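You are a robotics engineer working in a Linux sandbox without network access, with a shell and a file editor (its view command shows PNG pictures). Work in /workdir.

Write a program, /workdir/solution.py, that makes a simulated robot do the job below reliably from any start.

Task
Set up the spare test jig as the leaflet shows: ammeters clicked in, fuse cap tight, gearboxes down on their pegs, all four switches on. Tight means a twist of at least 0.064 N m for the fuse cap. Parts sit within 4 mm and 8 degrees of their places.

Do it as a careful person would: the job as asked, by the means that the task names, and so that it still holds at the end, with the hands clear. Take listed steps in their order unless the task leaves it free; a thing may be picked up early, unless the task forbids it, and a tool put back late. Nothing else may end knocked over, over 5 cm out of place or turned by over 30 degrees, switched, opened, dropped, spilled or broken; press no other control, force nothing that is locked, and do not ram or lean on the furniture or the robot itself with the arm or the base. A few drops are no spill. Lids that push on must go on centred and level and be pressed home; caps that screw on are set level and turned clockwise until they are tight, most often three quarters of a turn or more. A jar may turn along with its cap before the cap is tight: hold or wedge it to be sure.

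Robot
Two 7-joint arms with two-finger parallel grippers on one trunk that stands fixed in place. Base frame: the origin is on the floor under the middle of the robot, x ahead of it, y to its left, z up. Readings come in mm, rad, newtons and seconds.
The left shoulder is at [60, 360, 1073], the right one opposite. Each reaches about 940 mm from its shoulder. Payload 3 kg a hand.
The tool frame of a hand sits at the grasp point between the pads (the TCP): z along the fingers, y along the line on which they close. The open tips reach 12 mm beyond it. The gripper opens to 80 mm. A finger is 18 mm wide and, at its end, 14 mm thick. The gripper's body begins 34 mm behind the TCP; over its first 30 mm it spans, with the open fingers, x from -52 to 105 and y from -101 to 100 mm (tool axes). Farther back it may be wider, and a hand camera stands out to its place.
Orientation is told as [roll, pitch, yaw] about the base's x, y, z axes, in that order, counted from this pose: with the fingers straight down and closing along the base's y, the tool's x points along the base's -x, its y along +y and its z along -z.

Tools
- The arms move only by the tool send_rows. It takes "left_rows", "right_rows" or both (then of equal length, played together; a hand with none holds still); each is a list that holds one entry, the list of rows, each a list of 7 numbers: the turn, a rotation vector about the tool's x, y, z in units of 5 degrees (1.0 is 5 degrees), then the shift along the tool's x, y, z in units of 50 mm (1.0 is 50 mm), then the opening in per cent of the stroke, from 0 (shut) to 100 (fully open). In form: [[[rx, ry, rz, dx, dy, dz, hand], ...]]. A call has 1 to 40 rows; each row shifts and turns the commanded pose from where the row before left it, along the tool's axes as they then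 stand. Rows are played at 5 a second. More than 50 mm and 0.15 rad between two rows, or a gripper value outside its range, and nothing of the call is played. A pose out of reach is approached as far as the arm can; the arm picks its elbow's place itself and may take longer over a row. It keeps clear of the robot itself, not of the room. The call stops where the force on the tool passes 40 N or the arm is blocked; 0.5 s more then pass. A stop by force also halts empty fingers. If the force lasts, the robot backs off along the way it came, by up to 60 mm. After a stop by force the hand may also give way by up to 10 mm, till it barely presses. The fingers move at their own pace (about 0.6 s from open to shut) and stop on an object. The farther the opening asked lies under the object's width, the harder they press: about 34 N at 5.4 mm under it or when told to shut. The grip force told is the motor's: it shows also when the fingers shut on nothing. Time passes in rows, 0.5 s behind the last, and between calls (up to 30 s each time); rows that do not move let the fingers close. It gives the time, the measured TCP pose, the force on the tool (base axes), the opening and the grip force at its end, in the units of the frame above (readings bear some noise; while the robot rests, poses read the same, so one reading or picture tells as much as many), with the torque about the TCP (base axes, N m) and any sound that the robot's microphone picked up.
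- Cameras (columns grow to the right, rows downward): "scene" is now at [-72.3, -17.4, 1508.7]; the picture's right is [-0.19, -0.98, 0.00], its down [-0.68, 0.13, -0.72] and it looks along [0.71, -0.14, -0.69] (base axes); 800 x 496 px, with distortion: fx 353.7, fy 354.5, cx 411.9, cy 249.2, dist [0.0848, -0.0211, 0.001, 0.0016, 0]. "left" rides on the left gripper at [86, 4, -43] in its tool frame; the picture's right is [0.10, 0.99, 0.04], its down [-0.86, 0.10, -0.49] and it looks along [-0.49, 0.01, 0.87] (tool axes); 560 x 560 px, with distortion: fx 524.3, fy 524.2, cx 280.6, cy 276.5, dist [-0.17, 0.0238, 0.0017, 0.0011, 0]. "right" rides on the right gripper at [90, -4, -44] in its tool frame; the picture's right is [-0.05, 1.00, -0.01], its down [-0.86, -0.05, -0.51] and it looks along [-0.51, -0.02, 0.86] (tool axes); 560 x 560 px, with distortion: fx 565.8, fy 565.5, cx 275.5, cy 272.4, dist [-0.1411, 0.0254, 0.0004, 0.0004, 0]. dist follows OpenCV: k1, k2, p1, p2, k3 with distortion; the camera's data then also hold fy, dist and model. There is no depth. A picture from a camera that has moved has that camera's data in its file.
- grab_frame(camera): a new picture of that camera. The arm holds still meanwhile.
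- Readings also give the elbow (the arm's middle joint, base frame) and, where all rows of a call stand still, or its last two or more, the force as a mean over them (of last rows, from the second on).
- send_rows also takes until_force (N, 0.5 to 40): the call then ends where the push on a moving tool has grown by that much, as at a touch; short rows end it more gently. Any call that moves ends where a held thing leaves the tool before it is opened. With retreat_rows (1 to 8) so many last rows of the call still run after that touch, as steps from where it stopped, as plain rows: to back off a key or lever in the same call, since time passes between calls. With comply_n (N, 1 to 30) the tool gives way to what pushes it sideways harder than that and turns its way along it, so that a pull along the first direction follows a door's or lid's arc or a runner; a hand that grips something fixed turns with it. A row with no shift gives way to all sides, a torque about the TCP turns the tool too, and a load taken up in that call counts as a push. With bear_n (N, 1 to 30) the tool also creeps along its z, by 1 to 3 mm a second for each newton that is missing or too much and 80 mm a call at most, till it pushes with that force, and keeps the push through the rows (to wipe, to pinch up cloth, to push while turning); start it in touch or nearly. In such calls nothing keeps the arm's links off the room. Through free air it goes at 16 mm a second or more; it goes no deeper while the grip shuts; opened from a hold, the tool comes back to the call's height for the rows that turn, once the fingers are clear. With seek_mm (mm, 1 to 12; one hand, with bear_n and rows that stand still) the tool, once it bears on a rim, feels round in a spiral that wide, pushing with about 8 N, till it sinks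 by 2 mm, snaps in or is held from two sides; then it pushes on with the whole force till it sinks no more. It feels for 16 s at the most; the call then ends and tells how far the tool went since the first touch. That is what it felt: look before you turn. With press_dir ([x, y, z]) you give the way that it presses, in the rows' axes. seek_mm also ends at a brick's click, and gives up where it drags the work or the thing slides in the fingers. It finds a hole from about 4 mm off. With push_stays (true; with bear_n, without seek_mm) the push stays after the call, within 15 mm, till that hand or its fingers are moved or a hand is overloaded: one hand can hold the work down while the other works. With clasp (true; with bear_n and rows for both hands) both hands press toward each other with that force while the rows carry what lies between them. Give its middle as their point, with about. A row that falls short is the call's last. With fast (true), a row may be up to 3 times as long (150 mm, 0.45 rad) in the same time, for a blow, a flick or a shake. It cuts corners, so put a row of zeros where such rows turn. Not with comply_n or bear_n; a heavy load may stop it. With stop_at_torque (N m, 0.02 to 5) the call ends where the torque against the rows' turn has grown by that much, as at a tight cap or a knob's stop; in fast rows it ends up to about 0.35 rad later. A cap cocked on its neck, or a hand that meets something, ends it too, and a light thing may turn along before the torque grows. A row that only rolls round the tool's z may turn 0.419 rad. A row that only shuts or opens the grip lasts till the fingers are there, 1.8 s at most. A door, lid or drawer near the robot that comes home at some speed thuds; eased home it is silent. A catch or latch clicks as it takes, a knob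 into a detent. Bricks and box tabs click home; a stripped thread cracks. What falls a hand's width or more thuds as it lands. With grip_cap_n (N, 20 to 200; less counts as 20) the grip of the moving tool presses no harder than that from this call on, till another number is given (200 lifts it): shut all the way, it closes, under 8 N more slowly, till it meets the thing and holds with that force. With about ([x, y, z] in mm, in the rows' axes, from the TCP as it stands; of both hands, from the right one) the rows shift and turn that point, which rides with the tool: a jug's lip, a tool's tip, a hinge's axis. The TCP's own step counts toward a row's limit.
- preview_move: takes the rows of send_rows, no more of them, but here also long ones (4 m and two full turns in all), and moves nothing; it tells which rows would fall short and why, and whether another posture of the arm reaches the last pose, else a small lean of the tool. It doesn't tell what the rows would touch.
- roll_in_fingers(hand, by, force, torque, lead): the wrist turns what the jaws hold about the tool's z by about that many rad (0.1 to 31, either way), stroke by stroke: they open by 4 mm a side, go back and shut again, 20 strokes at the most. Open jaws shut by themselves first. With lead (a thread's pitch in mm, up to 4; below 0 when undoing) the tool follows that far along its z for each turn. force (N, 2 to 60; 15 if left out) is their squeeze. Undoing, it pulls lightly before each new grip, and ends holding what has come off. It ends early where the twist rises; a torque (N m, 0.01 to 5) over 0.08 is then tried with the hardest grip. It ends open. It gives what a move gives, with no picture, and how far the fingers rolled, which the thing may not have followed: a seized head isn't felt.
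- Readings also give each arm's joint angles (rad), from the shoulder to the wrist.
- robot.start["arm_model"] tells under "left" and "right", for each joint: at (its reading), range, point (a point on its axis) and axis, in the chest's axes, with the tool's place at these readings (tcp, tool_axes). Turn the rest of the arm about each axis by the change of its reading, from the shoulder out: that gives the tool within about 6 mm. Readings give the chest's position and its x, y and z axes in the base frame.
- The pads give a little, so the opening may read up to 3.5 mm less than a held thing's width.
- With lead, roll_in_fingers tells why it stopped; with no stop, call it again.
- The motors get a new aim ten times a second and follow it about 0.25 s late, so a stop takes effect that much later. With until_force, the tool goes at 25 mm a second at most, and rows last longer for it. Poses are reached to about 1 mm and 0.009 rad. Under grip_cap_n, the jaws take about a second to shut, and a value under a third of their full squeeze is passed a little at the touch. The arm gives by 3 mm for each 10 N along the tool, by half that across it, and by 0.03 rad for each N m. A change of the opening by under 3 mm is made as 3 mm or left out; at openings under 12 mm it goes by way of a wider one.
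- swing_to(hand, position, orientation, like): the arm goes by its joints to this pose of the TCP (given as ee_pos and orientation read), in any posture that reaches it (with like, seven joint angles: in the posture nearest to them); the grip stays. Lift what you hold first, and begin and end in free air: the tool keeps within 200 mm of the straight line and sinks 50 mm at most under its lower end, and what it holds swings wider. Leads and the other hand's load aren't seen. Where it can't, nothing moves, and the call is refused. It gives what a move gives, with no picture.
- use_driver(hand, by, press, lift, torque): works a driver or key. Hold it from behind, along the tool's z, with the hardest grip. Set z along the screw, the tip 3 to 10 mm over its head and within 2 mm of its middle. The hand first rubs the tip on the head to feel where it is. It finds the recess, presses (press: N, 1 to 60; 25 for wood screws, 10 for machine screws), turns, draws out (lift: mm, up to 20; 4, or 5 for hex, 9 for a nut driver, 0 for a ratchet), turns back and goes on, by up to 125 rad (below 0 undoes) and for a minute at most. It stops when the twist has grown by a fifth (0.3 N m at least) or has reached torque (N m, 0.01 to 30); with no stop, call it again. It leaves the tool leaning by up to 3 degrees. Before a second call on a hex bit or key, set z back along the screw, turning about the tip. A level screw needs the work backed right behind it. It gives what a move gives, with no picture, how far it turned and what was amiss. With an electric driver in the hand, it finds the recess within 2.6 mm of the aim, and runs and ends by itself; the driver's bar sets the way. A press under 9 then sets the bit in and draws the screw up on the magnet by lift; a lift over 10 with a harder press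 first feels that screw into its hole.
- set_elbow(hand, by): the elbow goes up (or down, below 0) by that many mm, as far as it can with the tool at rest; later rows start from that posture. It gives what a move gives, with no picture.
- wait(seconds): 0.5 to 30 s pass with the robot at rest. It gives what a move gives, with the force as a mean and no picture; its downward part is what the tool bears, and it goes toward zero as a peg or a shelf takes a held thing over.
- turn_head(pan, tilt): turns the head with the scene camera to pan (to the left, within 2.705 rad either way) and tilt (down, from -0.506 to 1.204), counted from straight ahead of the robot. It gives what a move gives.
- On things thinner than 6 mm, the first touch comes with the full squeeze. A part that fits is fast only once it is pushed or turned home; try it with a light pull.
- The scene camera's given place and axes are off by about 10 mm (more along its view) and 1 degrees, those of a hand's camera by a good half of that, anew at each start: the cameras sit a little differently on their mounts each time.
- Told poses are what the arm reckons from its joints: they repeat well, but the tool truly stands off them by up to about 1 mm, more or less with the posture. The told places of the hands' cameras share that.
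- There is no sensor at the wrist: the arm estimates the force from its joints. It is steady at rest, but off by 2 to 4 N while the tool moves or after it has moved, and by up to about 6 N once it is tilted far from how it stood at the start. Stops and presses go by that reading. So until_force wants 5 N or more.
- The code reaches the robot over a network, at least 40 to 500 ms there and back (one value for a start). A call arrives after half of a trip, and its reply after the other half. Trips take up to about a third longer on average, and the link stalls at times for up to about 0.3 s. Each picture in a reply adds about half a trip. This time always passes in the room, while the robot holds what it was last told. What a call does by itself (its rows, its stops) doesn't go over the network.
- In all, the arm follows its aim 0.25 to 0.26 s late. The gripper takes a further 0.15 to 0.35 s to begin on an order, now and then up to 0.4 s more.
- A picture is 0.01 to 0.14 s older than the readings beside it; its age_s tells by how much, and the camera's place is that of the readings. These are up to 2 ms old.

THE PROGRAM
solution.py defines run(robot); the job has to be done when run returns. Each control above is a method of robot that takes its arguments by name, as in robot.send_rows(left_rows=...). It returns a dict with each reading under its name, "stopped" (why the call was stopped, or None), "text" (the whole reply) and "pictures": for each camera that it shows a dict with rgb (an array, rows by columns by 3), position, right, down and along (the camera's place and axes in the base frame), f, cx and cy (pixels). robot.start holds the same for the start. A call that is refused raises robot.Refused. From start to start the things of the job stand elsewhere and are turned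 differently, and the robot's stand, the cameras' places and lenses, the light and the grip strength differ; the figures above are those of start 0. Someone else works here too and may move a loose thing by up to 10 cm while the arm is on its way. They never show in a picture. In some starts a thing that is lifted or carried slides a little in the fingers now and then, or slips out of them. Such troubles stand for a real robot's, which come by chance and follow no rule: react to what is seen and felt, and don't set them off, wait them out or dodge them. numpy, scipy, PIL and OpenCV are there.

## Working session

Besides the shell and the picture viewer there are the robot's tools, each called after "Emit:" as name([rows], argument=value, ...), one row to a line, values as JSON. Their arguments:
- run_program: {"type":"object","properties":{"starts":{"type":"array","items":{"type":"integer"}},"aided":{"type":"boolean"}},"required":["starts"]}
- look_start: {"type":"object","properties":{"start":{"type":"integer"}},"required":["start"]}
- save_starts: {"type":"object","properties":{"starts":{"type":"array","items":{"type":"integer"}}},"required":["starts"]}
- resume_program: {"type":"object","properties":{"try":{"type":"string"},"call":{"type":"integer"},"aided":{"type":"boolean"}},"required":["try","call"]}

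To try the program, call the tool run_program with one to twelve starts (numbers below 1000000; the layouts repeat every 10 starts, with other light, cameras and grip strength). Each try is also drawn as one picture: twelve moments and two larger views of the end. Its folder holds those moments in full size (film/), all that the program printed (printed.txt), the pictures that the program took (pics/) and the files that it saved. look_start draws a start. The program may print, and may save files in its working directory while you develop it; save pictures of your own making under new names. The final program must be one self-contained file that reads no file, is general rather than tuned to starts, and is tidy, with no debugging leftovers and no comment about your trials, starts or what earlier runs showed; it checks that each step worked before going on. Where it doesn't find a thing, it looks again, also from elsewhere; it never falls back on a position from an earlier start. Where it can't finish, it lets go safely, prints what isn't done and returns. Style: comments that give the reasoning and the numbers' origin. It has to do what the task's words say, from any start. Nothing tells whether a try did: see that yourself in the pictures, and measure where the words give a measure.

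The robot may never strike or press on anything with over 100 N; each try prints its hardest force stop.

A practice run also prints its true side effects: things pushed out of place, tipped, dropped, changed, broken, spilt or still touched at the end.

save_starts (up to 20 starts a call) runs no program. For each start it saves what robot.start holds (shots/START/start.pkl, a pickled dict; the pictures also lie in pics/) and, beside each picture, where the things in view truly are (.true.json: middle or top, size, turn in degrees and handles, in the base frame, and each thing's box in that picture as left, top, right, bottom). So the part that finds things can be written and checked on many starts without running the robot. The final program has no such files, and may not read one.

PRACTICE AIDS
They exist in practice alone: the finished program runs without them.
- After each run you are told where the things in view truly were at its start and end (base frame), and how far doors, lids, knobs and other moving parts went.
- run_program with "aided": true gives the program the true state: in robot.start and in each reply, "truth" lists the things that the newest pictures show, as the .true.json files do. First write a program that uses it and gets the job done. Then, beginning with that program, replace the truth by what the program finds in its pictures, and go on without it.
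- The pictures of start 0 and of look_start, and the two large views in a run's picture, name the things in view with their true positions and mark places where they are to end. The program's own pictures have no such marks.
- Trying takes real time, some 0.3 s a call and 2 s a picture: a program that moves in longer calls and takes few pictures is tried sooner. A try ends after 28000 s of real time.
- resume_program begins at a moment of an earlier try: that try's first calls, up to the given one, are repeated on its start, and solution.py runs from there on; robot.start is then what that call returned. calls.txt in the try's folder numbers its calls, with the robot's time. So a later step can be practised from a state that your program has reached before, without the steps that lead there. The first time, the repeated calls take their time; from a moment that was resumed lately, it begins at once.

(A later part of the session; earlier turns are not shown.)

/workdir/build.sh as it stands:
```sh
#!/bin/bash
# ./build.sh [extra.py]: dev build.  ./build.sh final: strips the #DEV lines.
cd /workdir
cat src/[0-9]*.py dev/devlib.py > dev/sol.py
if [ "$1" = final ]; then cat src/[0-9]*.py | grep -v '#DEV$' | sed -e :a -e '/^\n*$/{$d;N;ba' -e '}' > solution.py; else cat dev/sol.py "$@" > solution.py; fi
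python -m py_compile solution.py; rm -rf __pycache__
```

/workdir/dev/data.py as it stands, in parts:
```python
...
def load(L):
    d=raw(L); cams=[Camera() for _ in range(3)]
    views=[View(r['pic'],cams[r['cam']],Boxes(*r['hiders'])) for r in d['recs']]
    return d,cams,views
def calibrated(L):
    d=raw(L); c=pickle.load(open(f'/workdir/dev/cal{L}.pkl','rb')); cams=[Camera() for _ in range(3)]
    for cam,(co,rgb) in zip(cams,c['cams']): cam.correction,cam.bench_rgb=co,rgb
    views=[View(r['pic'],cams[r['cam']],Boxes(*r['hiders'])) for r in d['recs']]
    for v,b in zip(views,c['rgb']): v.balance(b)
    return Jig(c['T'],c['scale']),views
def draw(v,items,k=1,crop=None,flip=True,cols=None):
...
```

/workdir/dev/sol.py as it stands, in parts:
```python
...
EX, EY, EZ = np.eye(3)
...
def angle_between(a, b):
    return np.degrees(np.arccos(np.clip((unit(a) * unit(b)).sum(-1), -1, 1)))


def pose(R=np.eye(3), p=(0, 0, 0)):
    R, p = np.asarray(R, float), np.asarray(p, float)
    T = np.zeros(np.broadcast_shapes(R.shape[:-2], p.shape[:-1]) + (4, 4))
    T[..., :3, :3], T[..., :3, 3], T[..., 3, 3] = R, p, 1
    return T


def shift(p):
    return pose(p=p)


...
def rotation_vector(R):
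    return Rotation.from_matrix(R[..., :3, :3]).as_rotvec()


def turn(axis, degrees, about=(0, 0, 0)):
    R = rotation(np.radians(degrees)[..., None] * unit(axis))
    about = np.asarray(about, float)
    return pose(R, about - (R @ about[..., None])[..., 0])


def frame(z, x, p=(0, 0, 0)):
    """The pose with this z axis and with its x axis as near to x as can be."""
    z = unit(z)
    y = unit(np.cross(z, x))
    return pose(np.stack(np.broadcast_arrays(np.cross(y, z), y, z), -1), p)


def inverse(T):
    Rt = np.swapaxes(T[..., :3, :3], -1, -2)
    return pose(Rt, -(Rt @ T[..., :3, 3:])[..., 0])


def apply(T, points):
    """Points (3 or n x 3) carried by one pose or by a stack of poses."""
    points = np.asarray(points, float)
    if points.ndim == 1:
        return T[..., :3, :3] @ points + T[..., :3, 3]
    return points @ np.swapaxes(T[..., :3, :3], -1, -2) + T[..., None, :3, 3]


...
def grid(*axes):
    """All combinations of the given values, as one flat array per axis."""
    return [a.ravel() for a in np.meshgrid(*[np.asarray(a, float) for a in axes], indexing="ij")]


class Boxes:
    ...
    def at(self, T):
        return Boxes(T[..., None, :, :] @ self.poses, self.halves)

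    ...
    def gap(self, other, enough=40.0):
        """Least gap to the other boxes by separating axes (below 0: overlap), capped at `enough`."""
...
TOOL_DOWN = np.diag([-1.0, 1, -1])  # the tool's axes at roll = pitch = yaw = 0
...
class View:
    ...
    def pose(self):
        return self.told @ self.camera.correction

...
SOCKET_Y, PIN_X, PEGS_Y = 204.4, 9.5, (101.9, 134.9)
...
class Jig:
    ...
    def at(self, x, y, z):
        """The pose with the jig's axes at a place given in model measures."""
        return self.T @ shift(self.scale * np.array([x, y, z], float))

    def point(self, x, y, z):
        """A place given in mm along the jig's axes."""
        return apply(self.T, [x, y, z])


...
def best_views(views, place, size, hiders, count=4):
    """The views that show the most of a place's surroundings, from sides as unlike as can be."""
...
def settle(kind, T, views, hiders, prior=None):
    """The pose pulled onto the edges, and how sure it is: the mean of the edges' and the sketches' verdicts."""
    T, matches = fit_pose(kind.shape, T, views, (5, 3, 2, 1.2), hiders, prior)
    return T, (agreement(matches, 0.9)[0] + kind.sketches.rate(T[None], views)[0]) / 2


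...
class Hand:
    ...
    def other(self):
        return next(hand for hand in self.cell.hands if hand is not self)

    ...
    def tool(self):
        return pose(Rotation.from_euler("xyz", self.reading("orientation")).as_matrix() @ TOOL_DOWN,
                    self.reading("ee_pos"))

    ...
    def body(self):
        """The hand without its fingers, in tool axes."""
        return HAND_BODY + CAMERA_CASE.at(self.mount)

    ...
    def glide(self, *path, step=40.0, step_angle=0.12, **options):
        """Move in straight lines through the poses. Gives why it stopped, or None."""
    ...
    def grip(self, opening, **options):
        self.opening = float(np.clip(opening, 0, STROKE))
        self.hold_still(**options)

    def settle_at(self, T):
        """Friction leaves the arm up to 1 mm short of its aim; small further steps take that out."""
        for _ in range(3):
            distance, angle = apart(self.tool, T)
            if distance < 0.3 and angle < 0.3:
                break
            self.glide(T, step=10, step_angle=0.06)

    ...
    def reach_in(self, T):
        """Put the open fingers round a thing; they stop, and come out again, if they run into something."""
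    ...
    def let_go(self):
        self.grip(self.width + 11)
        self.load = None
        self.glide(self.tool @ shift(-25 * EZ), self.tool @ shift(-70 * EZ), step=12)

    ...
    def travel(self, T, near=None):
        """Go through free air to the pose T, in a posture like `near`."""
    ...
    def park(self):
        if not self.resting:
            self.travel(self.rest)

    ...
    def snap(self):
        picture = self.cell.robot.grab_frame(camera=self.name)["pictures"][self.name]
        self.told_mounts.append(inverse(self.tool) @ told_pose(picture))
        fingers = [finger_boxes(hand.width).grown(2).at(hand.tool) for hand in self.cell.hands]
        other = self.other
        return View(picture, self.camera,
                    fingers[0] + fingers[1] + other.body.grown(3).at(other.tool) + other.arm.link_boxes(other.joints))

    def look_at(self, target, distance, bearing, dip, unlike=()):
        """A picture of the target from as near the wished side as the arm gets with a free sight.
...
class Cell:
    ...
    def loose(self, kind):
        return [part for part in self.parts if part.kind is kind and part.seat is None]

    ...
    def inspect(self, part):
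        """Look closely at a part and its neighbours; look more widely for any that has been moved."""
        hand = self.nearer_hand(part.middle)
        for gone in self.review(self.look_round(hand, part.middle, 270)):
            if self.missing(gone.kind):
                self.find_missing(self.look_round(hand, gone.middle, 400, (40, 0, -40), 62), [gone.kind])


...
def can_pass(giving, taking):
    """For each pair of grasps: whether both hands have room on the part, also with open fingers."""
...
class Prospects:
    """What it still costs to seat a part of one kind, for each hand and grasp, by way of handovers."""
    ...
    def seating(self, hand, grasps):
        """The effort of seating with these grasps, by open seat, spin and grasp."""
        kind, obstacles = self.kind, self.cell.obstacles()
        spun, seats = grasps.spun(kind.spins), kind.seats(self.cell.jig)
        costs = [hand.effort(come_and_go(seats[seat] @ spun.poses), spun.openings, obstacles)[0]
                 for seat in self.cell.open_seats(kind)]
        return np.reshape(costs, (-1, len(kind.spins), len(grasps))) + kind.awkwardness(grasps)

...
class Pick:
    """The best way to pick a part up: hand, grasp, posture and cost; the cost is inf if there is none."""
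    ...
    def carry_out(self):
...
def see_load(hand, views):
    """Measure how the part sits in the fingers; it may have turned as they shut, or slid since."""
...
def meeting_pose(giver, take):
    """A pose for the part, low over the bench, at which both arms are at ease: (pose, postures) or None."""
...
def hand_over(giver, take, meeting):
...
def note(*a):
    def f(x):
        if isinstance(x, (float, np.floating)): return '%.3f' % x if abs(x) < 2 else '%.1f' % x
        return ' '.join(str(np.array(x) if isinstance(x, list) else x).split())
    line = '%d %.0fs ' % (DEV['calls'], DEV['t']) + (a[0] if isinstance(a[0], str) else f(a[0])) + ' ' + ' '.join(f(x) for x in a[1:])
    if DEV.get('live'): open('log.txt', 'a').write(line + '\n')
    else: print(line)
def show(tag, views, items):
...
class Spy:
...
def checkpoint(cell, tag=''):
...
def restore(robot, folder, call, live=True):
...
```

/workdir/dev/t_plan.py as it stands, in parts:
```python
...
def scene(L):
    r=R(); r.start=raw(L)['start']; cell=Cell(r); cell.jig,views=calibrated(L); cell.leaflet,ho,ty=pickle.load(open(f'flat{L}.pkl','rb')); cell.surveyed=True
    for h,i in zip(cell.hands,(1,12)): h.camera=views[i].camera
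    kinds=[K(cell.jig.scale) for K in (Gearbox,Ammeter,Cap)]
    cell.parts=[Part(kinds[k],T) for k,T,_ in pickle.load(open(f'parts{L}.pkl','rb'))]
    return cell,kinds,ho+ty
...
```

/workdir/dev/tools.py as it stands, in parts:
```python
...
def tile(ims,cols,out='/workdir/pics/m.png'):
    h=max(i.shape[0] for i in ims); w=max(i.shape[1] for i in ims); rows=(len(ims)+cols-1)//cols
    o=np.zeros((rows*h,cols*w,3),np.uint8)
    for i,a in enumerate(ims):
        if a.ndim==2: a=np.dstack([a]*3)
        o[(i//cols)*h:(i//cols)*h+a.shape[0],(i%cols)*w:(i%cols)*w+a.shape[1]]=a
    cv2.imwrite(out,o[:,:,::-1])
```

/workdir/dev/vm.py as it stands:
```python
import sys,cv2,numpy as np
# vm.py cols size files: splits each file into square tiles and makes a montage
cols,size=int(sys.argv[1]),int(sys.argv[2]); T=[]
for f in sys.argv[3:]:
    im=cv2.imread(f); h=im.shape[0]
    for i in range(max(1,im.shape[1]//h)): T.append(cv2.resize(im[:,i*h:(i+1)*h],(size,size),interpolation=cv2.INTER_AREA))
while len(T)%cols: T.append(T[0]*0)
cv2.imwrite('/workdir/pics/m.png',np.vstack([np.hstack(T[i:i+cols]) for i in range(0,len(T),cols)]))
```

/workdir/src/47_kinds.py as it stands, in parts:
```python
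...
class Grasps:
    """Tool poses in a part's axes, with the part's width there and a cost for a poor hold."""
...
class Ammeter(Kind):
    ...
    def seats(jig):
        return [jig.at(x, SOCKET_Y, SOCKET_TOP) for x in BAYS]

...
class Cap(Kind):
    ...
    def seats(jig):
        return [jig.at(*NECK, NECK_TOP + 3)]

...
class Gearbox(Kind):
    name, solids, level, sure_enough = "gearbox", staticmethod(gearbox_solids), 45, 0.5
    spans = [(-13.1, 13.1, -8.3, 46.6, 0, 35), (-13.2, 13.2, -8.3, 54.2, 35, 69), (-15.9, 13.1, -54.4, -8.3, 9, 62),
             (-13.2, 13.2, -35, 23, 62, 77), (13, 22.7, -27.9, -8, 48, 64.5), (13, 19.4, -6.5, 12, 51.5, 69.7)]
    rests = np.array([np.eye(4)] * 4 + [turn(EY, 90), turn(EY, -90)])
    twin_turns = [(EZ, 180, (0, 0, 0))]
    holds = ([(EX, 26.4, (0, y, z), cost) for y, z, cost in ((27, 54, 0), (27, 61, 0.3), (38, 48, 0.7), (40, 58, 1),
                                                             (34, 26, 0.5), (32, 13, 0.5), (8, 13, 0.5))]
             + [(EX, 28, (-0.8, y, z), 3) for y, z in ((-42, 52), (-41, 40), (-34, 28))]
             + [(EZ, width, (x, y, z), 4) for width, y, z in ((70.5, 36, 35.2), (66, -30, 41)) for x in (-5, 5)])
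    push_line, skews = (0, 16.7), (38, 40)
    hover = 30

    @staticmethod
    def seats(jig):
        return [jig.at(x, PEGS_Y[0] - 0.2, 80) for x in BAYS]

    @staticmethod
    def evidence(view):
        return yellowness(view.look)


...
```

```bash
cd /workdir && grep -v "until_force" runs/014_start0/log.txt; python dev/vm.py 2 592 $(ls runs/014_start0/v*load.jpg | head -1) runs/014_start0/v*free.jpg
```

```text
73 124s hover [-0.49 -0.26 32.38] [1.1 1.7 0.7]
76 127s   load 2 0.503 1.296
76 127s CHECKPOINT hover
81 136s try [ 0.79 -0.42 29.19] [-0.47 0.78 -9.75] [ 1.2 -0.5 0.9]
83 136s   load 2 0.489 0.451
83 136s     searched 0.489 0.451
83 136s in [-0.25 0.94 -9.8 ] [ 0.14 -0.21 -0.41]
89 145s try [ 1.53 0.15 29.73] [ 1.4 0.64 22.55] [1.7 4.1 1.3]
95 154s try [-1.38 -0.23 29.9 ] [-0.46 -0.61 -9.73] [ 0.1 -2.8 -0.7]
101 164s try [-0.4 2.52 29.73] [ 0.17 2.24 -9.81] [0.8 2.1 0.7]
107 173s try [-0.01 -1.77 30.38] [ 0.2 -1.94 13.23] [ 1. 0. -0.5]
113 180s try [ 2.06 0.69 29.67] [ 1.76 0.71 22.63] [2.1 2.3 0.2]
119 187s try [ 0.12 4.69 30.16] [ 0.08 3.62 21.98] [ 1.3 0.5 -0.7]
125 194s try [ 0.67 -4.62 29.62] [ 0.8 -4.28 26.52] [1.4 0.4 0.2]
131 203s try [-0.67 -0.26 30.42] [ 0.34 0.71 -9.6 ] [ 1.3 0.9 -0.4]
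133 203s   load 2 0.477 0.947
133 203s     searched 0.477 0.947
133 203s in [ 0.47 -0.22 -9.33] [-0.6 0.02 -0.28]
136 228s     > send_rows ['bear_n' 'seek_mm' 'press_dir']  the left tool went since the first touch: [1.0, 0.2, -0.1]
136 228s seek 10 [ 0.81 1.98 -9.73] [2.6 3.7 6. ]
138 228s   load 2 0.459 0.326
138 228s     searched 0.459 0.326
138 228s in [ 0.69 2.07 -9.75] [-0.05 -0.18 0.83]
139 246s     > send_rows ['bear_n' 'seek_mm' 'press_dir']  the left tool went since the first touch: [-0.1, -0.3, -0.1]
139 246s seek 18 [ 0.63 2.18 -9.93] [ 1.8 -0.2 9.8]
141 246s   load 2 0.454 0.334
141 246s     searched 0.470 0.920
141 246s in [ 0.55 1.32 -9.8 ] [-0.48 -0.32 0.04]
142 265s     > send_rows ['bear_n' 'seek_mm' 'press_dir']  the left tool went since the first touch: [-0.2, 0.0, 0.0]
142 265s seek 28 [ 0.69 0.95 -9.72] [0.5 1.4 6.1]
144 265s   load 2 0.463 0.478
144 265s     searched 0.463 0.478
144 265s in [ 0.76 1.4 -9.75] [-0.27 -0.31 0.41]
148 270s free 0.703 [ 0.55 1.07 -9.45] [-0.42 -0.5 0.39]
```

View /workdir/pics/m.png

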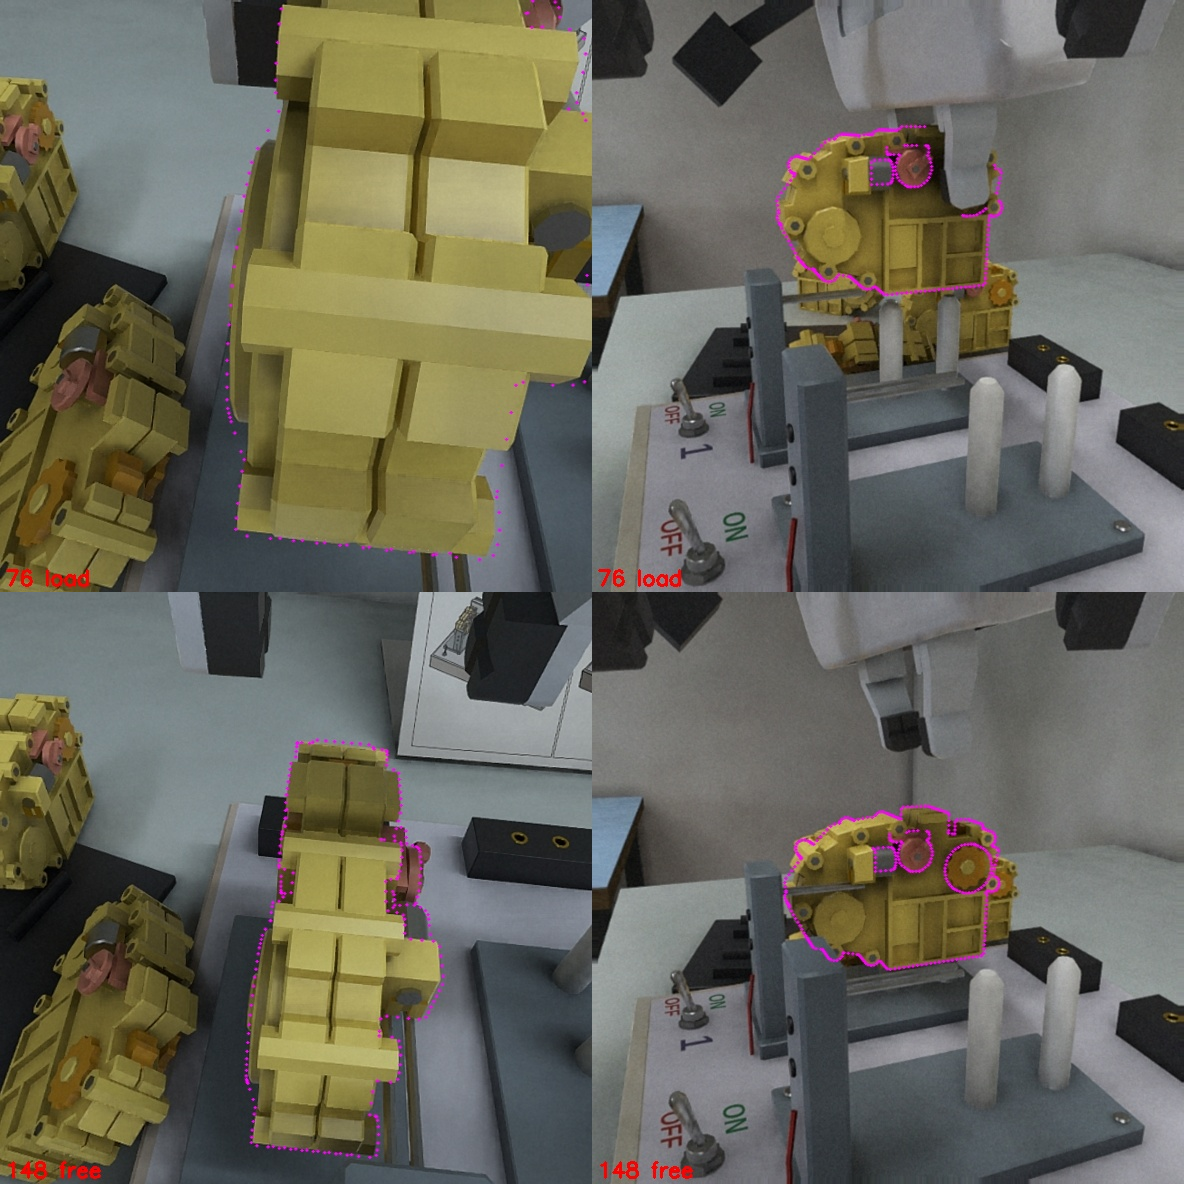

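```bash
cd /workdir
sed -i 's/PEGS_Y\[0\] - 0.2, 80/PEGS_Y[0] + 0.6, 70.2/; s/    hover = 30/    hover = 40/' src/47_kinds.py
cat > dev/e6.py <<'E'
def current_grasp(hand):
    return Grasps(inverse(hand.load_pose)[None], np.array([hand.width + 1]), np.zeros(1))
def run(robot):
    cell = restore(Spy(robot), '009_start0', 45)
    kind = cell.cap; pr = Prospects(cell, kind); part = cell.loose(kind)[0]
    cell.inspect(part); pick = Pick(cell, part, pr); note(pick.cost); pick.carry_out(); hand = pick.hand; checkpoint(cell, 'picked')
    c = pr.seating(hand, current_grasp(hand))[0,:,0]; note(c)
    S = kind.seats(cell.jig)[0] @ kind.spins[c.argmin()]
    up = lambda h, x=0, y=0: S @ shift([x,y,h]) @ inverse(hand.load_pose)
    where = lambda: (inverse(S) @ hand.tool @ hand.load_pose)[:3,3]
    down = lambda: (-EZ @ hand.tool[:3,:3]).tolist()
    hand.travel(up(60)); hand.glide(up(27), step=5, until_force=6); note('hover', where(), hand.force)
    v2 = hand.other.look_at(S[:3,3]+15*EZ, 200, cell.jig.bearing-70, 25)
    see_load(hand, [hand.snap(), v2]); checkpoint(cell,'hover')
    for x,y in ((0,0),(2,0),(0,2),(0,-3),(0,0)):
        hand.glide(up(24,x,y), step=5); hand.settle_at(up(24,x,y)); a=where()
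        s = hand.glide(up(-10,x,y), step=3, until_force=6); note('try', a, where(), hand.force)
        hand.glide(shift((24-where()[2])*EZ)@hand.tool, step=5)
    hand.glide(up(-10), step=3, until_force=6)
    see_load(hand, [hand.snap(), hand.other.snap()]); note('in', (inverse(S)@part.T)[:3,3], np.degrees(rotation_vector(inverse(S)@part.T)))
    hand.let_go()
    vs=[hand.snap(), hand.other.snap()]; T,sure=settle(kind,part.T,vs,cell.jig.boxes); show('free',vs,[(kind.shape,T)]); note('free', sure, (inverse(S)@T)[:3,3], np.degrees(rotation_vector(inverse(S)@T)))
    part.T=T; checkpoint(cell,'set')
E
./build.sh dev/e6.py
```

```text
(no output)
```

Emit:
resume_program(try="009_start0", call=45)

```text
start 0: the program crashed; ended at 87 s after 4 calls; force stops 0; side effects: none; picture: runs/015_start0/film.png
truly, at the start (base frame, mm): yellow gearbox middle [750.0, 218.0, 781.0], turned -119.0 degrees; yellow gearbox middle [774.0, 51.0, 775.0], turned 77.0 degrees; yellow gearbox middle [897.0, 95.0, 781.0], turned -100.0 degrees; yellow gearbox middle [872.0, 258.0, 775.0], turned 30.0 degrees; plug-in ammeter middle [699.0, -716.0, 750.0], turned 81.0 degrees; plug-in ammeter middle [564.0, -665.0, 750.0], turned -173.0 degrees; plug-in ammeter middle [692.0, -411.0, 753.0], turned -100.0 degrees; plug-in ammeter middle [494.0, -526.0, 750.0], turned -23.0 degrees; fuse cap middle [675.0, -472.0, 752.0], turned 13.0 degrees; spare jig first switch middle [652.0, 11.0, 799.0], turned to -0.0 degrees (shut 0.0, open 32.0); spare jig fourth switch middle [585.0, -278.0, 799.0], turned to -0.0 degrees (shut 0.0, open 32.0); spare jig second switch middle [630.0, -85.0, 799.0], turned to -0.0 degrees (shut 0.0, open 32.0); spare jig third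 switch middle [608.0, -182.0, 799.0], turned to -0.0 degrees (shut 0.0, open 32.0); meter holder middle [669.0, -545.0, 751.0], turned -102.0 degrees
truly, at the end (base frame, mm): yellow gearbox middle [750.0, 218.0, 781.0], turned -119.0 degrees; yellow gearbox middle [774.0, 51.0, 775.0], turned 77.0 degrees; yellow gearbox middle [897.0, 95.0, 781.0], turned -100.0 degrees; yellow gearbox middle [872.0, 258.0, 775.0], turned 30.0 degrees; plug-in ammeter middle [699.0, -716.0, 750.0], turned 81.0 degrees; plug-in ammeter middle [564.0, -665.0, 750.0], turned -173.0 degrees; plug-in ammeter middle [692.0, -411.0, 753.0], turned -100.0 degrees; plug-in ammeter middle [494.0, -526.0, 750.0], turned -23.0 degrees; fuse cap middle [675.0, -472.0, 752.0], turned 13.0 degrees; meter holder middle [669.0, -545.0, 751.0], turned -102.0 degrees; test jig leaflet middle [1031.0, -354.0, 870.0], turned -101.0 degrees
truly, parts that move: spare jig first switch turns from 0 (shut) to 32 (open) degrees: -0 at the start, -0 to -0 on the way, -0 at the end; spare jig fourth switch turns from 0 (shut) to 32 (open) degrees: -0 at the start, -0 to -0 on the way, -0 at the end; spare jig second switch turns from 0 (shut) to 32 (open) degrees: -0 at the start, -0 to -0 on the way, -0 at the end; spare jig third switch turns from 0 (shut) to 32 (open) degrees: -0 at the start, -0 to -0 on the way, -0 at the end
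Traceback (most recent call last):
  File "solution.py", line 1855, in run
    cell.inspect(part); pick = Pick(cell, part, pr); note(pick.cost); pick.carry_out(); hand = pick.hand; checkpoint(cell, 'picked')
                                                                      ~~~~~~~~~~~~~~^^
  File "solution.py", line 1711, in carry_out
    cell, hand, part, grasp, kind = self.cell, self.hand, self.part, self.grasp, self.part.kind
                                               ^^^^^^^^^
AttributeError: 'Pick' object has no attribute 'hand'
```

```bash
cd /workdir && grep -v "until_force" runs/015_start0/log.txt; python dev/vm.py 4 400 runs/015_start0/v*.jpg
```

```text
49 87s   review ammeter [ 692.68 -411.02 753.05] 0.827 1.285
49 87s   review fuse cap [ 675.3 -472.07 751.89] 0.593 1.329
49 87s     searched 0.593 1.329
49 87s inf 
```

View /workdir/pics/m.png

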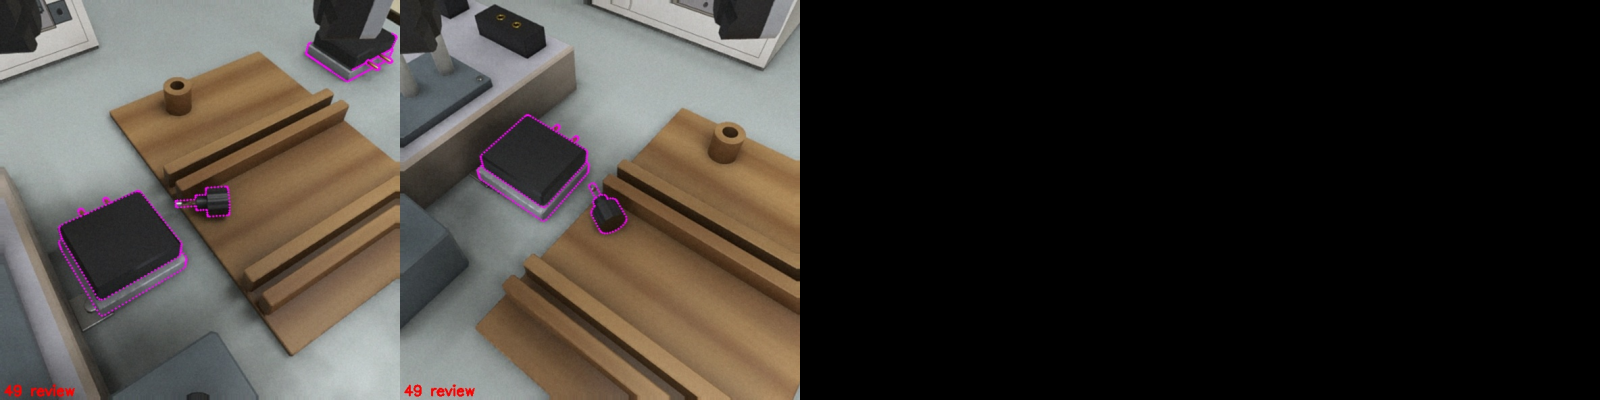

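```bash
cd /workdir/dev && cat > gallery.py <<'E'
from t_plan import *
K=int(sys.argv[1]); ims=[]
for L in range(10):
    jig,views=calibrated(L); lf,ho,ty=pickle.load(open(f'flat{L}.pkl','rb'))
    for k,T,_ in pickle.load(open(f'parts{L}.pkl','rb')):
        if k==K:
            v=best_views(views[1:],T[:3,3],15,jig.boxes)[0]; d=norm(v.eye-T[:3,3]); im=draw(v,[],d/v.focal[0]*2,(T[:3,3],170))
            cv2.putText(im,'L%d %s'%(L,apply(inverse(jig.T),T[:3,3]).round()),(3,15),0,.5,(255,0,0),1); ims.append(im)
tile(ims,5)
E
python gallery.py 2
```

```text
(no output)
```

View /workdir/pics/m.png

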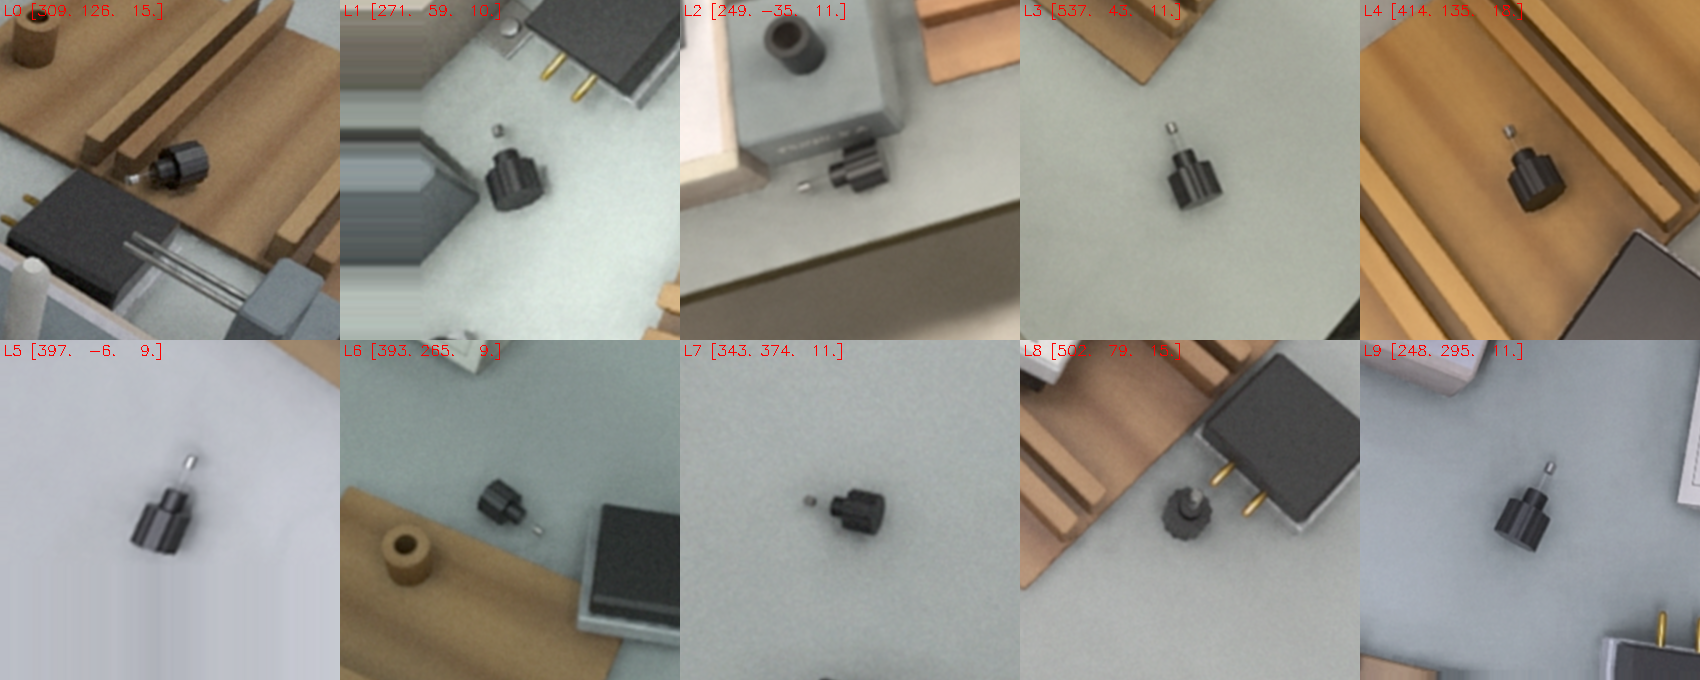

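```bash
cd /workdir/dev && cat > gallery2.py <<'E'
from t_plan import *
ims=[]
for L,xy in ((3,(130,290)),(0,(-224,88)),(9,None),(1,None)):
    jig,views=calibrated(L); P=pickle.load(open(f'parts{L}.pkl','rb'))
    print(L,jig.scale,jig.bearing,jig.T[:3,3],[(k,apply(inverse(jig.T),T[:3,3])[:2].round().tolist(),int(angle_between(T[:3,2],EZ))) for k,T,_ in P])
    if xy is None: xy=min([apply(inverse(jig.T),T[:3,3])[:2] for k,T,_ in P if k==0],key=lambda p:abs(p[0]))
    c=jig.point(*xy,25)
    for v in best_views(views[1:],c,40,jig.boxes,2):
        d=norm(v.eye-c); im=draw(v,[],d/v.focal[0]*1.6,(c,210)); cv2.putText(im,'L%d'%L,(3,15),0,.5,(255,0,0),1); ims.append(im)
tile(ims,4)
E
python gallery2.py
```

```text
3 1.0653975353899765 -3.9989633188195386 [578.15  92.68 736.76] [(0, [-405.0, 289.0], 22), (0, [-190.0, 269.0], 0), (0, [-284.0, 135.0], 2), (0, [-340.0, 18.0], 1), (1, [402.0, 136.0], 62), (1, [321.0, 259.0], 89), (1, [149.0, 284.0], 90), (1, [92.0, 281.0], 50), (2, [537.0, 43.0], 90)]
0 0.988201007568183 -13.018337300997828 [ 619.8  -146.08  737.26] [(0, [-253.0, 96.0], 48), (0, [-385.0, 47.0], 1), (0, [-449.0, 155.0], 0), (0, [-301.0, 216.0], 0), (1, [539.0, 185.0], 90), (1, [538.0, 71.0], 88), (1, [240.0, 153.0], 89), (1, [378.0, -32.0], 91), (2, [309.0, 126.0], 89)]
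9 1.054918704992069 -13.028033216721767 [603.01   8.67 745.78] [(0, [-264.0, 169.0], 39), (0, [-334.0, -22.0], 0), (0, [-457.0, 23.0], 0), (0, [-457.0, 160.0], 0), (1, [528.0, 164.0], 86), (1, [503.0, 79.0], 89), (1, [424.0, 402.0], 89), (1, [284.0, 382.0], 89), (2, [248.0, 295.0], 90)]
1 1.0126518778626945 -5.573857446920082 [620.79  77.97 734.65] [(0, [-433.0, 265.0], 0), (0, [-165.0, 284.0], 0), (0, [-236.0, 50.0], 16), (0, [-226.0, 177.0], 0), (1, [371.0, 186.0], 54), (1, [442.0, 327.0], 88), (1, [345.0, -52.0], 88), (1, [262.0, 111.0], 90), (2, [271.0, 59.0], 90)]
```

View /workdir/pics/m.png

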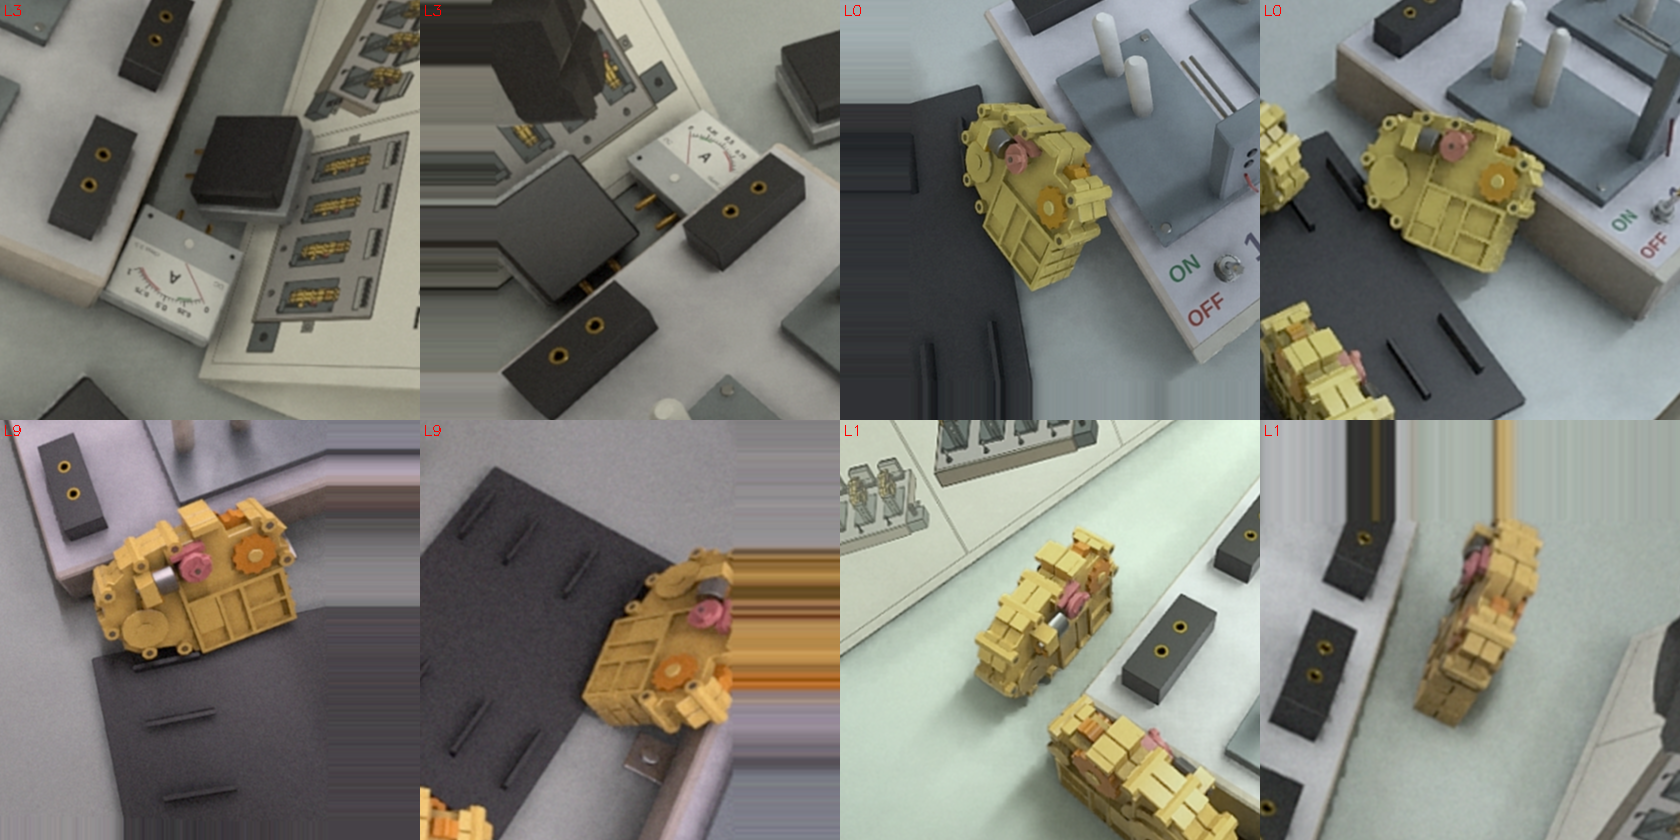

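```bash
cd /workdir && cat > dev/e7.py <<'E'
def current_grasp(hand):
    return Grasps(inverse(hand.load_pose)[None], np.array([hand.width + 1]), np.zeros(1))
def run(robot):
    cell = restore(Spy(robot), '013_start0', 70)
    giver = cell.hands[0]; taker = giver.other; part = giver.load; kind = part.kind; s = kind.scale
    taker.park()
    for axis, point in ((EZ,(0,-45,40)),(EZ,(-8,-30,41)),(EZ,(-8,-17,40)),(EX,(0,-45,35)),(EX,(0,-25,22)),(EX,(2,-23,58)),(EX,(0,20,10))):
        angles, rolls = grid(np.arange(0, 360, 10), (0, 180))
        poses = shift(np.multiply(point, s)) @ turn(axis, angles) @ frame(np.roll(axis, 1), np.roll(axis, 2)) @ turn(EZ, rolls)
        g = Grasps(poses, np.full(len(poses), 70.), np.zeros(len(poses)))
        g = g[(taker.body.at(poses).gap(kind.boxes) > 3) & can_pass(current_grasp(giver), g)[0]]
        if not len(g): note('none', point); continue
        take = g[abs(g.poses[:, :3, 2]).max(1).argmax()]; m = meeting_pose(giver, take)
        if not m: note('no meeting', point); continue
        T, q1, q2 = m; giver.travel(T @ inverse(giver.load_pose), q1); taker.grip(80); taker.travel(T @ take.poses @ shift(-80 * EZ), q2)
        see_load(giver, [giver.snap(), taker.snap()])
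        try: taker.reach_in(part.T @ take.poses)
        except Setback: taker.park(); continue
        taker.grip(0)
        note('WIDTH', axis, point, take.poses[:3, 2], taker.width / s, (inverse(giver.tool @ giver.load_pose) @ taker.tool)[:3, 3] / s, taker.force @ taker.tool[:3,:3], take.poses[:3,1])
        if point == (0,20,10): break
        taker.grip(80); taker.glide(taker.tool @ shift(-80 * EZ)); see_load(giver, [giver.snap(), taker.snap()]); taker.park()
    taker.grip(80); taker.glide(taker.tool @ shift(-80 * EZ)); taker.park(); giver.park()
    hand = taker; a = min(cell.loose(cell.ammeter), key=lambda p: norm(p.middle - [564,-665,750])); hand.grip(0)
    top = pose(TOOL_DOWN, a.middle + 26 * EZ); hand.travel(shift(50*EZ) @ top); hand.glide(shift(-10*EZ) @ top, step=4, until_force=6); note('top', hand.tool[2,3] - cell.jig.bench)
    hand.glide(shift([0,-30,0]) @ hand.tool, step=3, bear_n=6); note('dragged', hand.tool[:3,3], hand.force); hand.glide(shift(60*EZ) @ hand.tool)
E
./build.sh dev/e7.py
```

```text
(no output)
```

Emit:
resume_program(try="013_start0", call=70)

```text
start 0: the program ran to its end; ended at 209 s after 53 calls; force stops 0; side effects: rj gearbox1 is still touched; picture: runs/016_start0/film.png
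truly, at the start (base frame, mm): yellow gearbox middle [750.0, 218.0, 781.0], turned -119.0 degrees; yellow gearbox middle [774.0, 51.0, 775.0], turned 77.0 degrees; yellow gearbox middle [897.0, 95.0, 781.0], turned -100.0 degrees; yellow gearbox middle [872.0, 258.0, 775.0], turned 30.0 degrees; plug-in ammeter middle [699.0, -716.0, 750.0], turned 81.0 degrees; plug-in ammeter middle [564.0, -665.0, 750.0], turned -173.0 degrees; plug-in ammeter middle [692.0, -411.0, 753.0], turned -100.0 degrees; plug-in ammeter middle [494.0, -526.0, 750.0], turned -23.0 degrees; fuse cap middle [675.0, -472.0, 752.0], turned 13.0 degrees; spare jig first switch middle [652.0, 11.0, 799.0], turned to -0.0 degrees (shut 0.0, open 32.0); spare jig fourth switch middle [585.0, -278.0, 799.0], turned to -0.0 degrees (shut 0.0, open 32.0); spare jig second switch middle [630.0, -85.0, 799.0], turned to -0.0 degrees (shut 0.0, open 32.0); spare jig third switch middle [608.0, -182.0, 799.0], turned to -0.0 degrees (shut 0.0, open 32.0); meter holder middle [669.0, -545.0, 751.0], turned -102.0 degrees
truly, at the end (base frame, mm): yellow gearbox middle [350.0, 556.0, 1112.0], turned -90.0 degrees; yellow gearbox middle [774.0, 51.0, 775.0], turned 77.0 degrees; yellow gearbox middle [897.0, 95.0, 781.0], turned -100.0 degrees; yellow gearbox middle [872.0, 258.0, 775.0], turned 30.0 degrees; plug-in ammeter middle [699.0, -716.0, 750.0], turned 81.0 degrees; plug-in ammeter middle [565.0, -693.0, 750.0], turned -172.0 degrees; plug-in ammeter middle [692.0, -411.0, 753.0], turned -100.0 degrees; plug-in ammeter middle [494.0, -526.0, 750.0], turned -23.0 degrees; fuse cap middle [675.0, -472.0, 752.0], turned 13.0 degrees; meter holder middle [669.0, -545.0, 751.0], turned -102.0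 degrees
truly, parts that move: spare jig first switch turns from 0 (shut) to 32 (open) degrees: -0 at the start, -0 to -0 on the way, -0 at the end; spare jig fourth switch turns from 0 (shut) to 32 (open) degrees: -0 at the start, -0 to -0 on the way, -0 at the end; spare jig second switch turns from 0 (shut) to 32 (open) degrees: -0 at the start, -0 to -0 on the way, -0 at the end; spare jig third switch turns from 0 (shut) to 32 (open) degrees: -0 at the start, -0 to -0 on the way, -0 at the end
```

```bash
cd /workdir && grep -v "until_force" runs/016_start0/log.txt | cut -c1-200
```

```text
71 120s none (0, -45, 40)
71 120s none (-8, -30, 41)
71 120s none (-8, -17, 40)
71 120s   meeting [-148.43 127.61 289.6 ] 10.6
76 126s   load 2 0.542 1.518
78 131s   reach None [-0.46 0.57 0.31] 0.136 [-0.1 4.7 -0.1]
82 135s WIDTH [1. 0. 0.] (0, -45, 35) [0. 0. 1.] 29.4 [ -2.74 -44.39 35.31] [ 0.45 -4.25 4.12] [1. 0. 0.]
86 140s   load 2 0.557 0.890
87 144s   meeting [-132.9 63.13 322.95] 9.8
92 150s   load 2 0.579 1.029
94 155s   reach None [-0.11 -0.34 -0.18] 0.426 [ 0.3 2.8 -0.3]
96 158s WIDTH [1. 0. 0.] (0, -25, 22) [0. 0. 1.] 29.4 [ -2.72 -25.19 21.92] [ 2.25 -1.64 1.41] [1. 0. 0.]
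100 161s   load 2 0.575 0.516
101 165s none (2, -23, 58)
101 165s   meeting [-21.17 52.64 326.32] 10.2
107 172s   load 2 0.665 0.828
109 178s   reach None [ 0.64 -0.25 -0.45] 0.364 [ 2.6 2.1 -1.3]
113 183s WIDTH [1. 0. 0.] (0, 20, 10) [0. 0. 1.] 26.0 [-0.37 20.38 9.89] [0.21 0.2 2.97] [1. 0. 0.]
121 204s top 39.4
122 207s dragged [ 565.2 -693.8 776.1] [-0.1 2.1 5.6]
```

```bash
cd /workdir && cat > dev/e7.py <<'E'
def current_grasp(hand):
    return Grasps(inverse(hand.load_pose)[None], np.array([hand.width + 1]), np.zeros(1))
def run(robot):
    cell = restore(Spy(robot), '013_start0', 70)
    giver = cell.hands[0]; taker = giver.other; part = giver.load; kind = part.kind; s = kind.scale
    taker.park()
    take = Grasps(frame(-EY, EZ, [0,38*s,26*s])[None], np.array([26.]), np.zeros(1))[0]
    hand_over(giver, take, meeting_pose(giver, take)); giver, taker = taker, giver; taker.park()
    for axis, point, z in ((EZ,(0,-48,40),EY),(EZ,(-8,-36,41),EX),(EZ,(-8,-22,41),EX),(EZ,(-8,-5,39),EX),(EZ,(13,-40,41),-EX),(EX,(2,-23,58),-EZ),(EX,(2,3,62),-EZ),(EX,(0,-15,81),-EZ),(EX,(0,15,83),-EZ),(EX,(0,45,60),-EZ)):
        poses = frame(z, np.cross(axis, z), np.multiply(point, s)) @ turn(EZ, [0,180])
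        g = Grasps(poses, np.full(len(poses), 70.), np.zeros(len(poses)))
        g = g[(taker.body.at(poses).gap(kind.boxes) > 3) & can_pass(current_grasp(giver), g)[0]]
        if not len(g): note('none', point); continue
        take = g[0]; m = meeting_pose(giver, take)
        if not m: note('no meeting', point); continue
        T, q1, q2 = m; giver.travel(T @ inverse(giver.load_pose), q1); taker.grip(80); taker.travel(T @ take.poses @ shift(-80 * EZ), q2)
        see_load(giver, [giver.snap(), taker.snap()])
        try: taker.reach_in(part.T @ take.poses)
        except Setback: taker.park(); continue
        taker.grip(0)
        note('WIDTH', axis, point, take.poses[:3, 2], taker.width / s, (inverse(giver.tool @ giver.load_pose) @ taker.tool)[:3, 3] / s, taker.force @ taker.tool[:3,:3], take.poses[:3,1])
        taker.grip(80); taker.glide(taker.tool @ shift(-80 * EZ)); see_load(giver, [giver.snap(), taker.snap()]); taker.park()
E
./build.sh dev/e7.py
```

```text
(no output)
```

Emit:
resume_program(try="013_start0", call=70)

```text
start 0: the program ran to its end; ended at 306 s after 117 calls; force stops 0; side effects: rj gearbox1 is still touched; picture: runs/017_start0/film.png
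truly, at the start (base frame, mm): yellow gearbox middle [750.0, 218.0, 781.0], turned -119.0 degrees; yellow gearbox middle [774.0, 51.0, 775.0], turned 77.0 degrees; yellow gearbox middle [897.0, 95.0, 781.0], turned -100.0 degrees; yellow gearbox middle [872.0, 258.0, 775.0], turned 30.0 degrees; plug-in ammeter middle [699.0, -716.0, 750.0], turned 81.0 degrees; plug-in ammeter middle [564.0, -665.0, 750.0], turned -173.0 degrees; plug-in ammeter middle [692.0, -411.0, 753.0], turned -100.0 degrees; plug-in ammeter middle [494.0, -526.0, 750.0], turned -23.0 degrees; fuse cap middle [675.0, -472.0, 752.0], turned 13.0 degrees; spare jig first switch middle [652.0, 11.0, 799.0], turned to -0.0 degrees (shut 0.0, open 32.0); spare jig fourth switch middle [585.0, -278.0, 799.0], turned to -0.0 degrees (shut 0.0, open 32.0); spare jig second switch middle [630.0, -85.0, 799.0], turned to -0.0 degrees (shut 0.0, open 32.0); spare jig third switch middle [608.0, -182.0, 799.0], turned to -0.0 degrees (shut 0.0, open 32.0); meter holder middle [669.0, -545.0, 751.0], turned -102.0 degrees
truly, at the end (base frame, mm): yellow gearbox middle [715.0, -51.0, 1035.0], turned -177.0 degrees; yellow gearbox middle [774.0, 51.0, 775.0], turned 77.0 degrees; yellow gearbox middle [897.0, 95.0, 781.0], turned -100.0 degrees; yellow gearbox middle [872.0, 258.0, 775.0], turned 30.0 degrees; plug-in ammeter middle [699.0, -716.0, 750.0], turned 81.0 degrees; plug-in ammeter middle [564.0, -665.0, 750.0], turned -173.0 degrees; plug-in ammeter middle [692.0, -411.0, 753.0], turned -100.0 degrees; plug-in ammeter middle [494.0, -526.0, 750.0], turned -23.0 degrees; fuse cap middle [675.0, -472.0, 752.0], turned 13.0 degrees; spare jig second switch middle [630.0, -85.0, 799.0],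 turned to -0.0 degrees (shut 0.0, open 32.0); spare jig first switch middle [652.0, 11.0, 799.0], turned to -0.0 degrees (shut 0.0, open 32.0); spare jig third switch middle [608.0, -182.0, 799.0], turned to -0.0 degrees (shut 0.0, open 32.0); spare jig fourth switch middle [585.0, -278.0, 799.0], turned to -0.0 degrees (shut 0.0, open 32.0); gearbox holder middle [804.0, 146.0, 743.0], turned -119.0 degrees
truly, parts that move: spare jig first switch turns from 0 (shut) to 32 (open) degrees: -0 at the start, -0 to -0 on the way, -0 at the end; spare jig fourth switch turns from 0 (shut) to 32 (open) degrees: -0 at the start, -0 to -0 on the way, -0 at the end; spare jig second switch turns from 0 (shut) to 32 (open) degrees: -0 at the start, -0 to -0 on the way, -0 at the end; spare jig third switch turns from 0 (shut) to 32 (open) degrees: -0 at the start, -0 to -0 on the way, -0 at the end
```

```bash
cd /workdir && grep -E "WIDTH|none|no meet|reach stop|searched|heard" runs/017_start0/log.txt | cut -c1-260
```

```text
97 163s WIDTH [0. 0. 1.] (0, -48, 40) [0. 1. 0.] 0.000 [ -1.18 -65.18 41.79] [ -4.98 2.42 -18.19] [0. 0. 1.]
101 166s     searched 0.679 15.1
113 189s WIDTH [0. 0. 1.] (-8, -36, 41) [1. 0. 0.] 64.4 [ -7.6 -36. 39.45] [ 3.68 4.15 -0.42] [ 0. -0. -1.]
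129 210s WIDTH [0. 0. 1.] (-8, -22, 41) [1. 0. 0.] 73.1 [ -8.25 -22.14 37.82] [ 0.94 6.33 -0.06] [ 0. -0. -1.]
134 216s none (-8, -5, 39)
146 237s WIDTH [0. 0. 1.] (13, -40, 41) [-1. 0. 0.] 61.6 [ 12.43 -39.96 39.39] [ 2.7 -3.92 -2.04] [0. 0. 1.]
165 274s WIDTH [1. 0. 0.] (2, -23, 58) [ 0. 0. -1.] 39.9 [ 2.56 -22.38 57.15] [2.45 0.3 0.44] [-1. -0. 0.]
169 277s     searched 0.762 4.0
170 282s none (2, 3, 62)
175 288s     searched 0.721 4.7
181 298s WIDTH [1. 0. 0.] (0, -15, 81) [ 0. 0. -1.] 27.2 [ -0.22 -14.94 81.13] [ 3.64 4.2 -0.25] [-1. -0. 0.]
186 306s none (0, 15, 83)
186 306s none (0, 45, 60)
```

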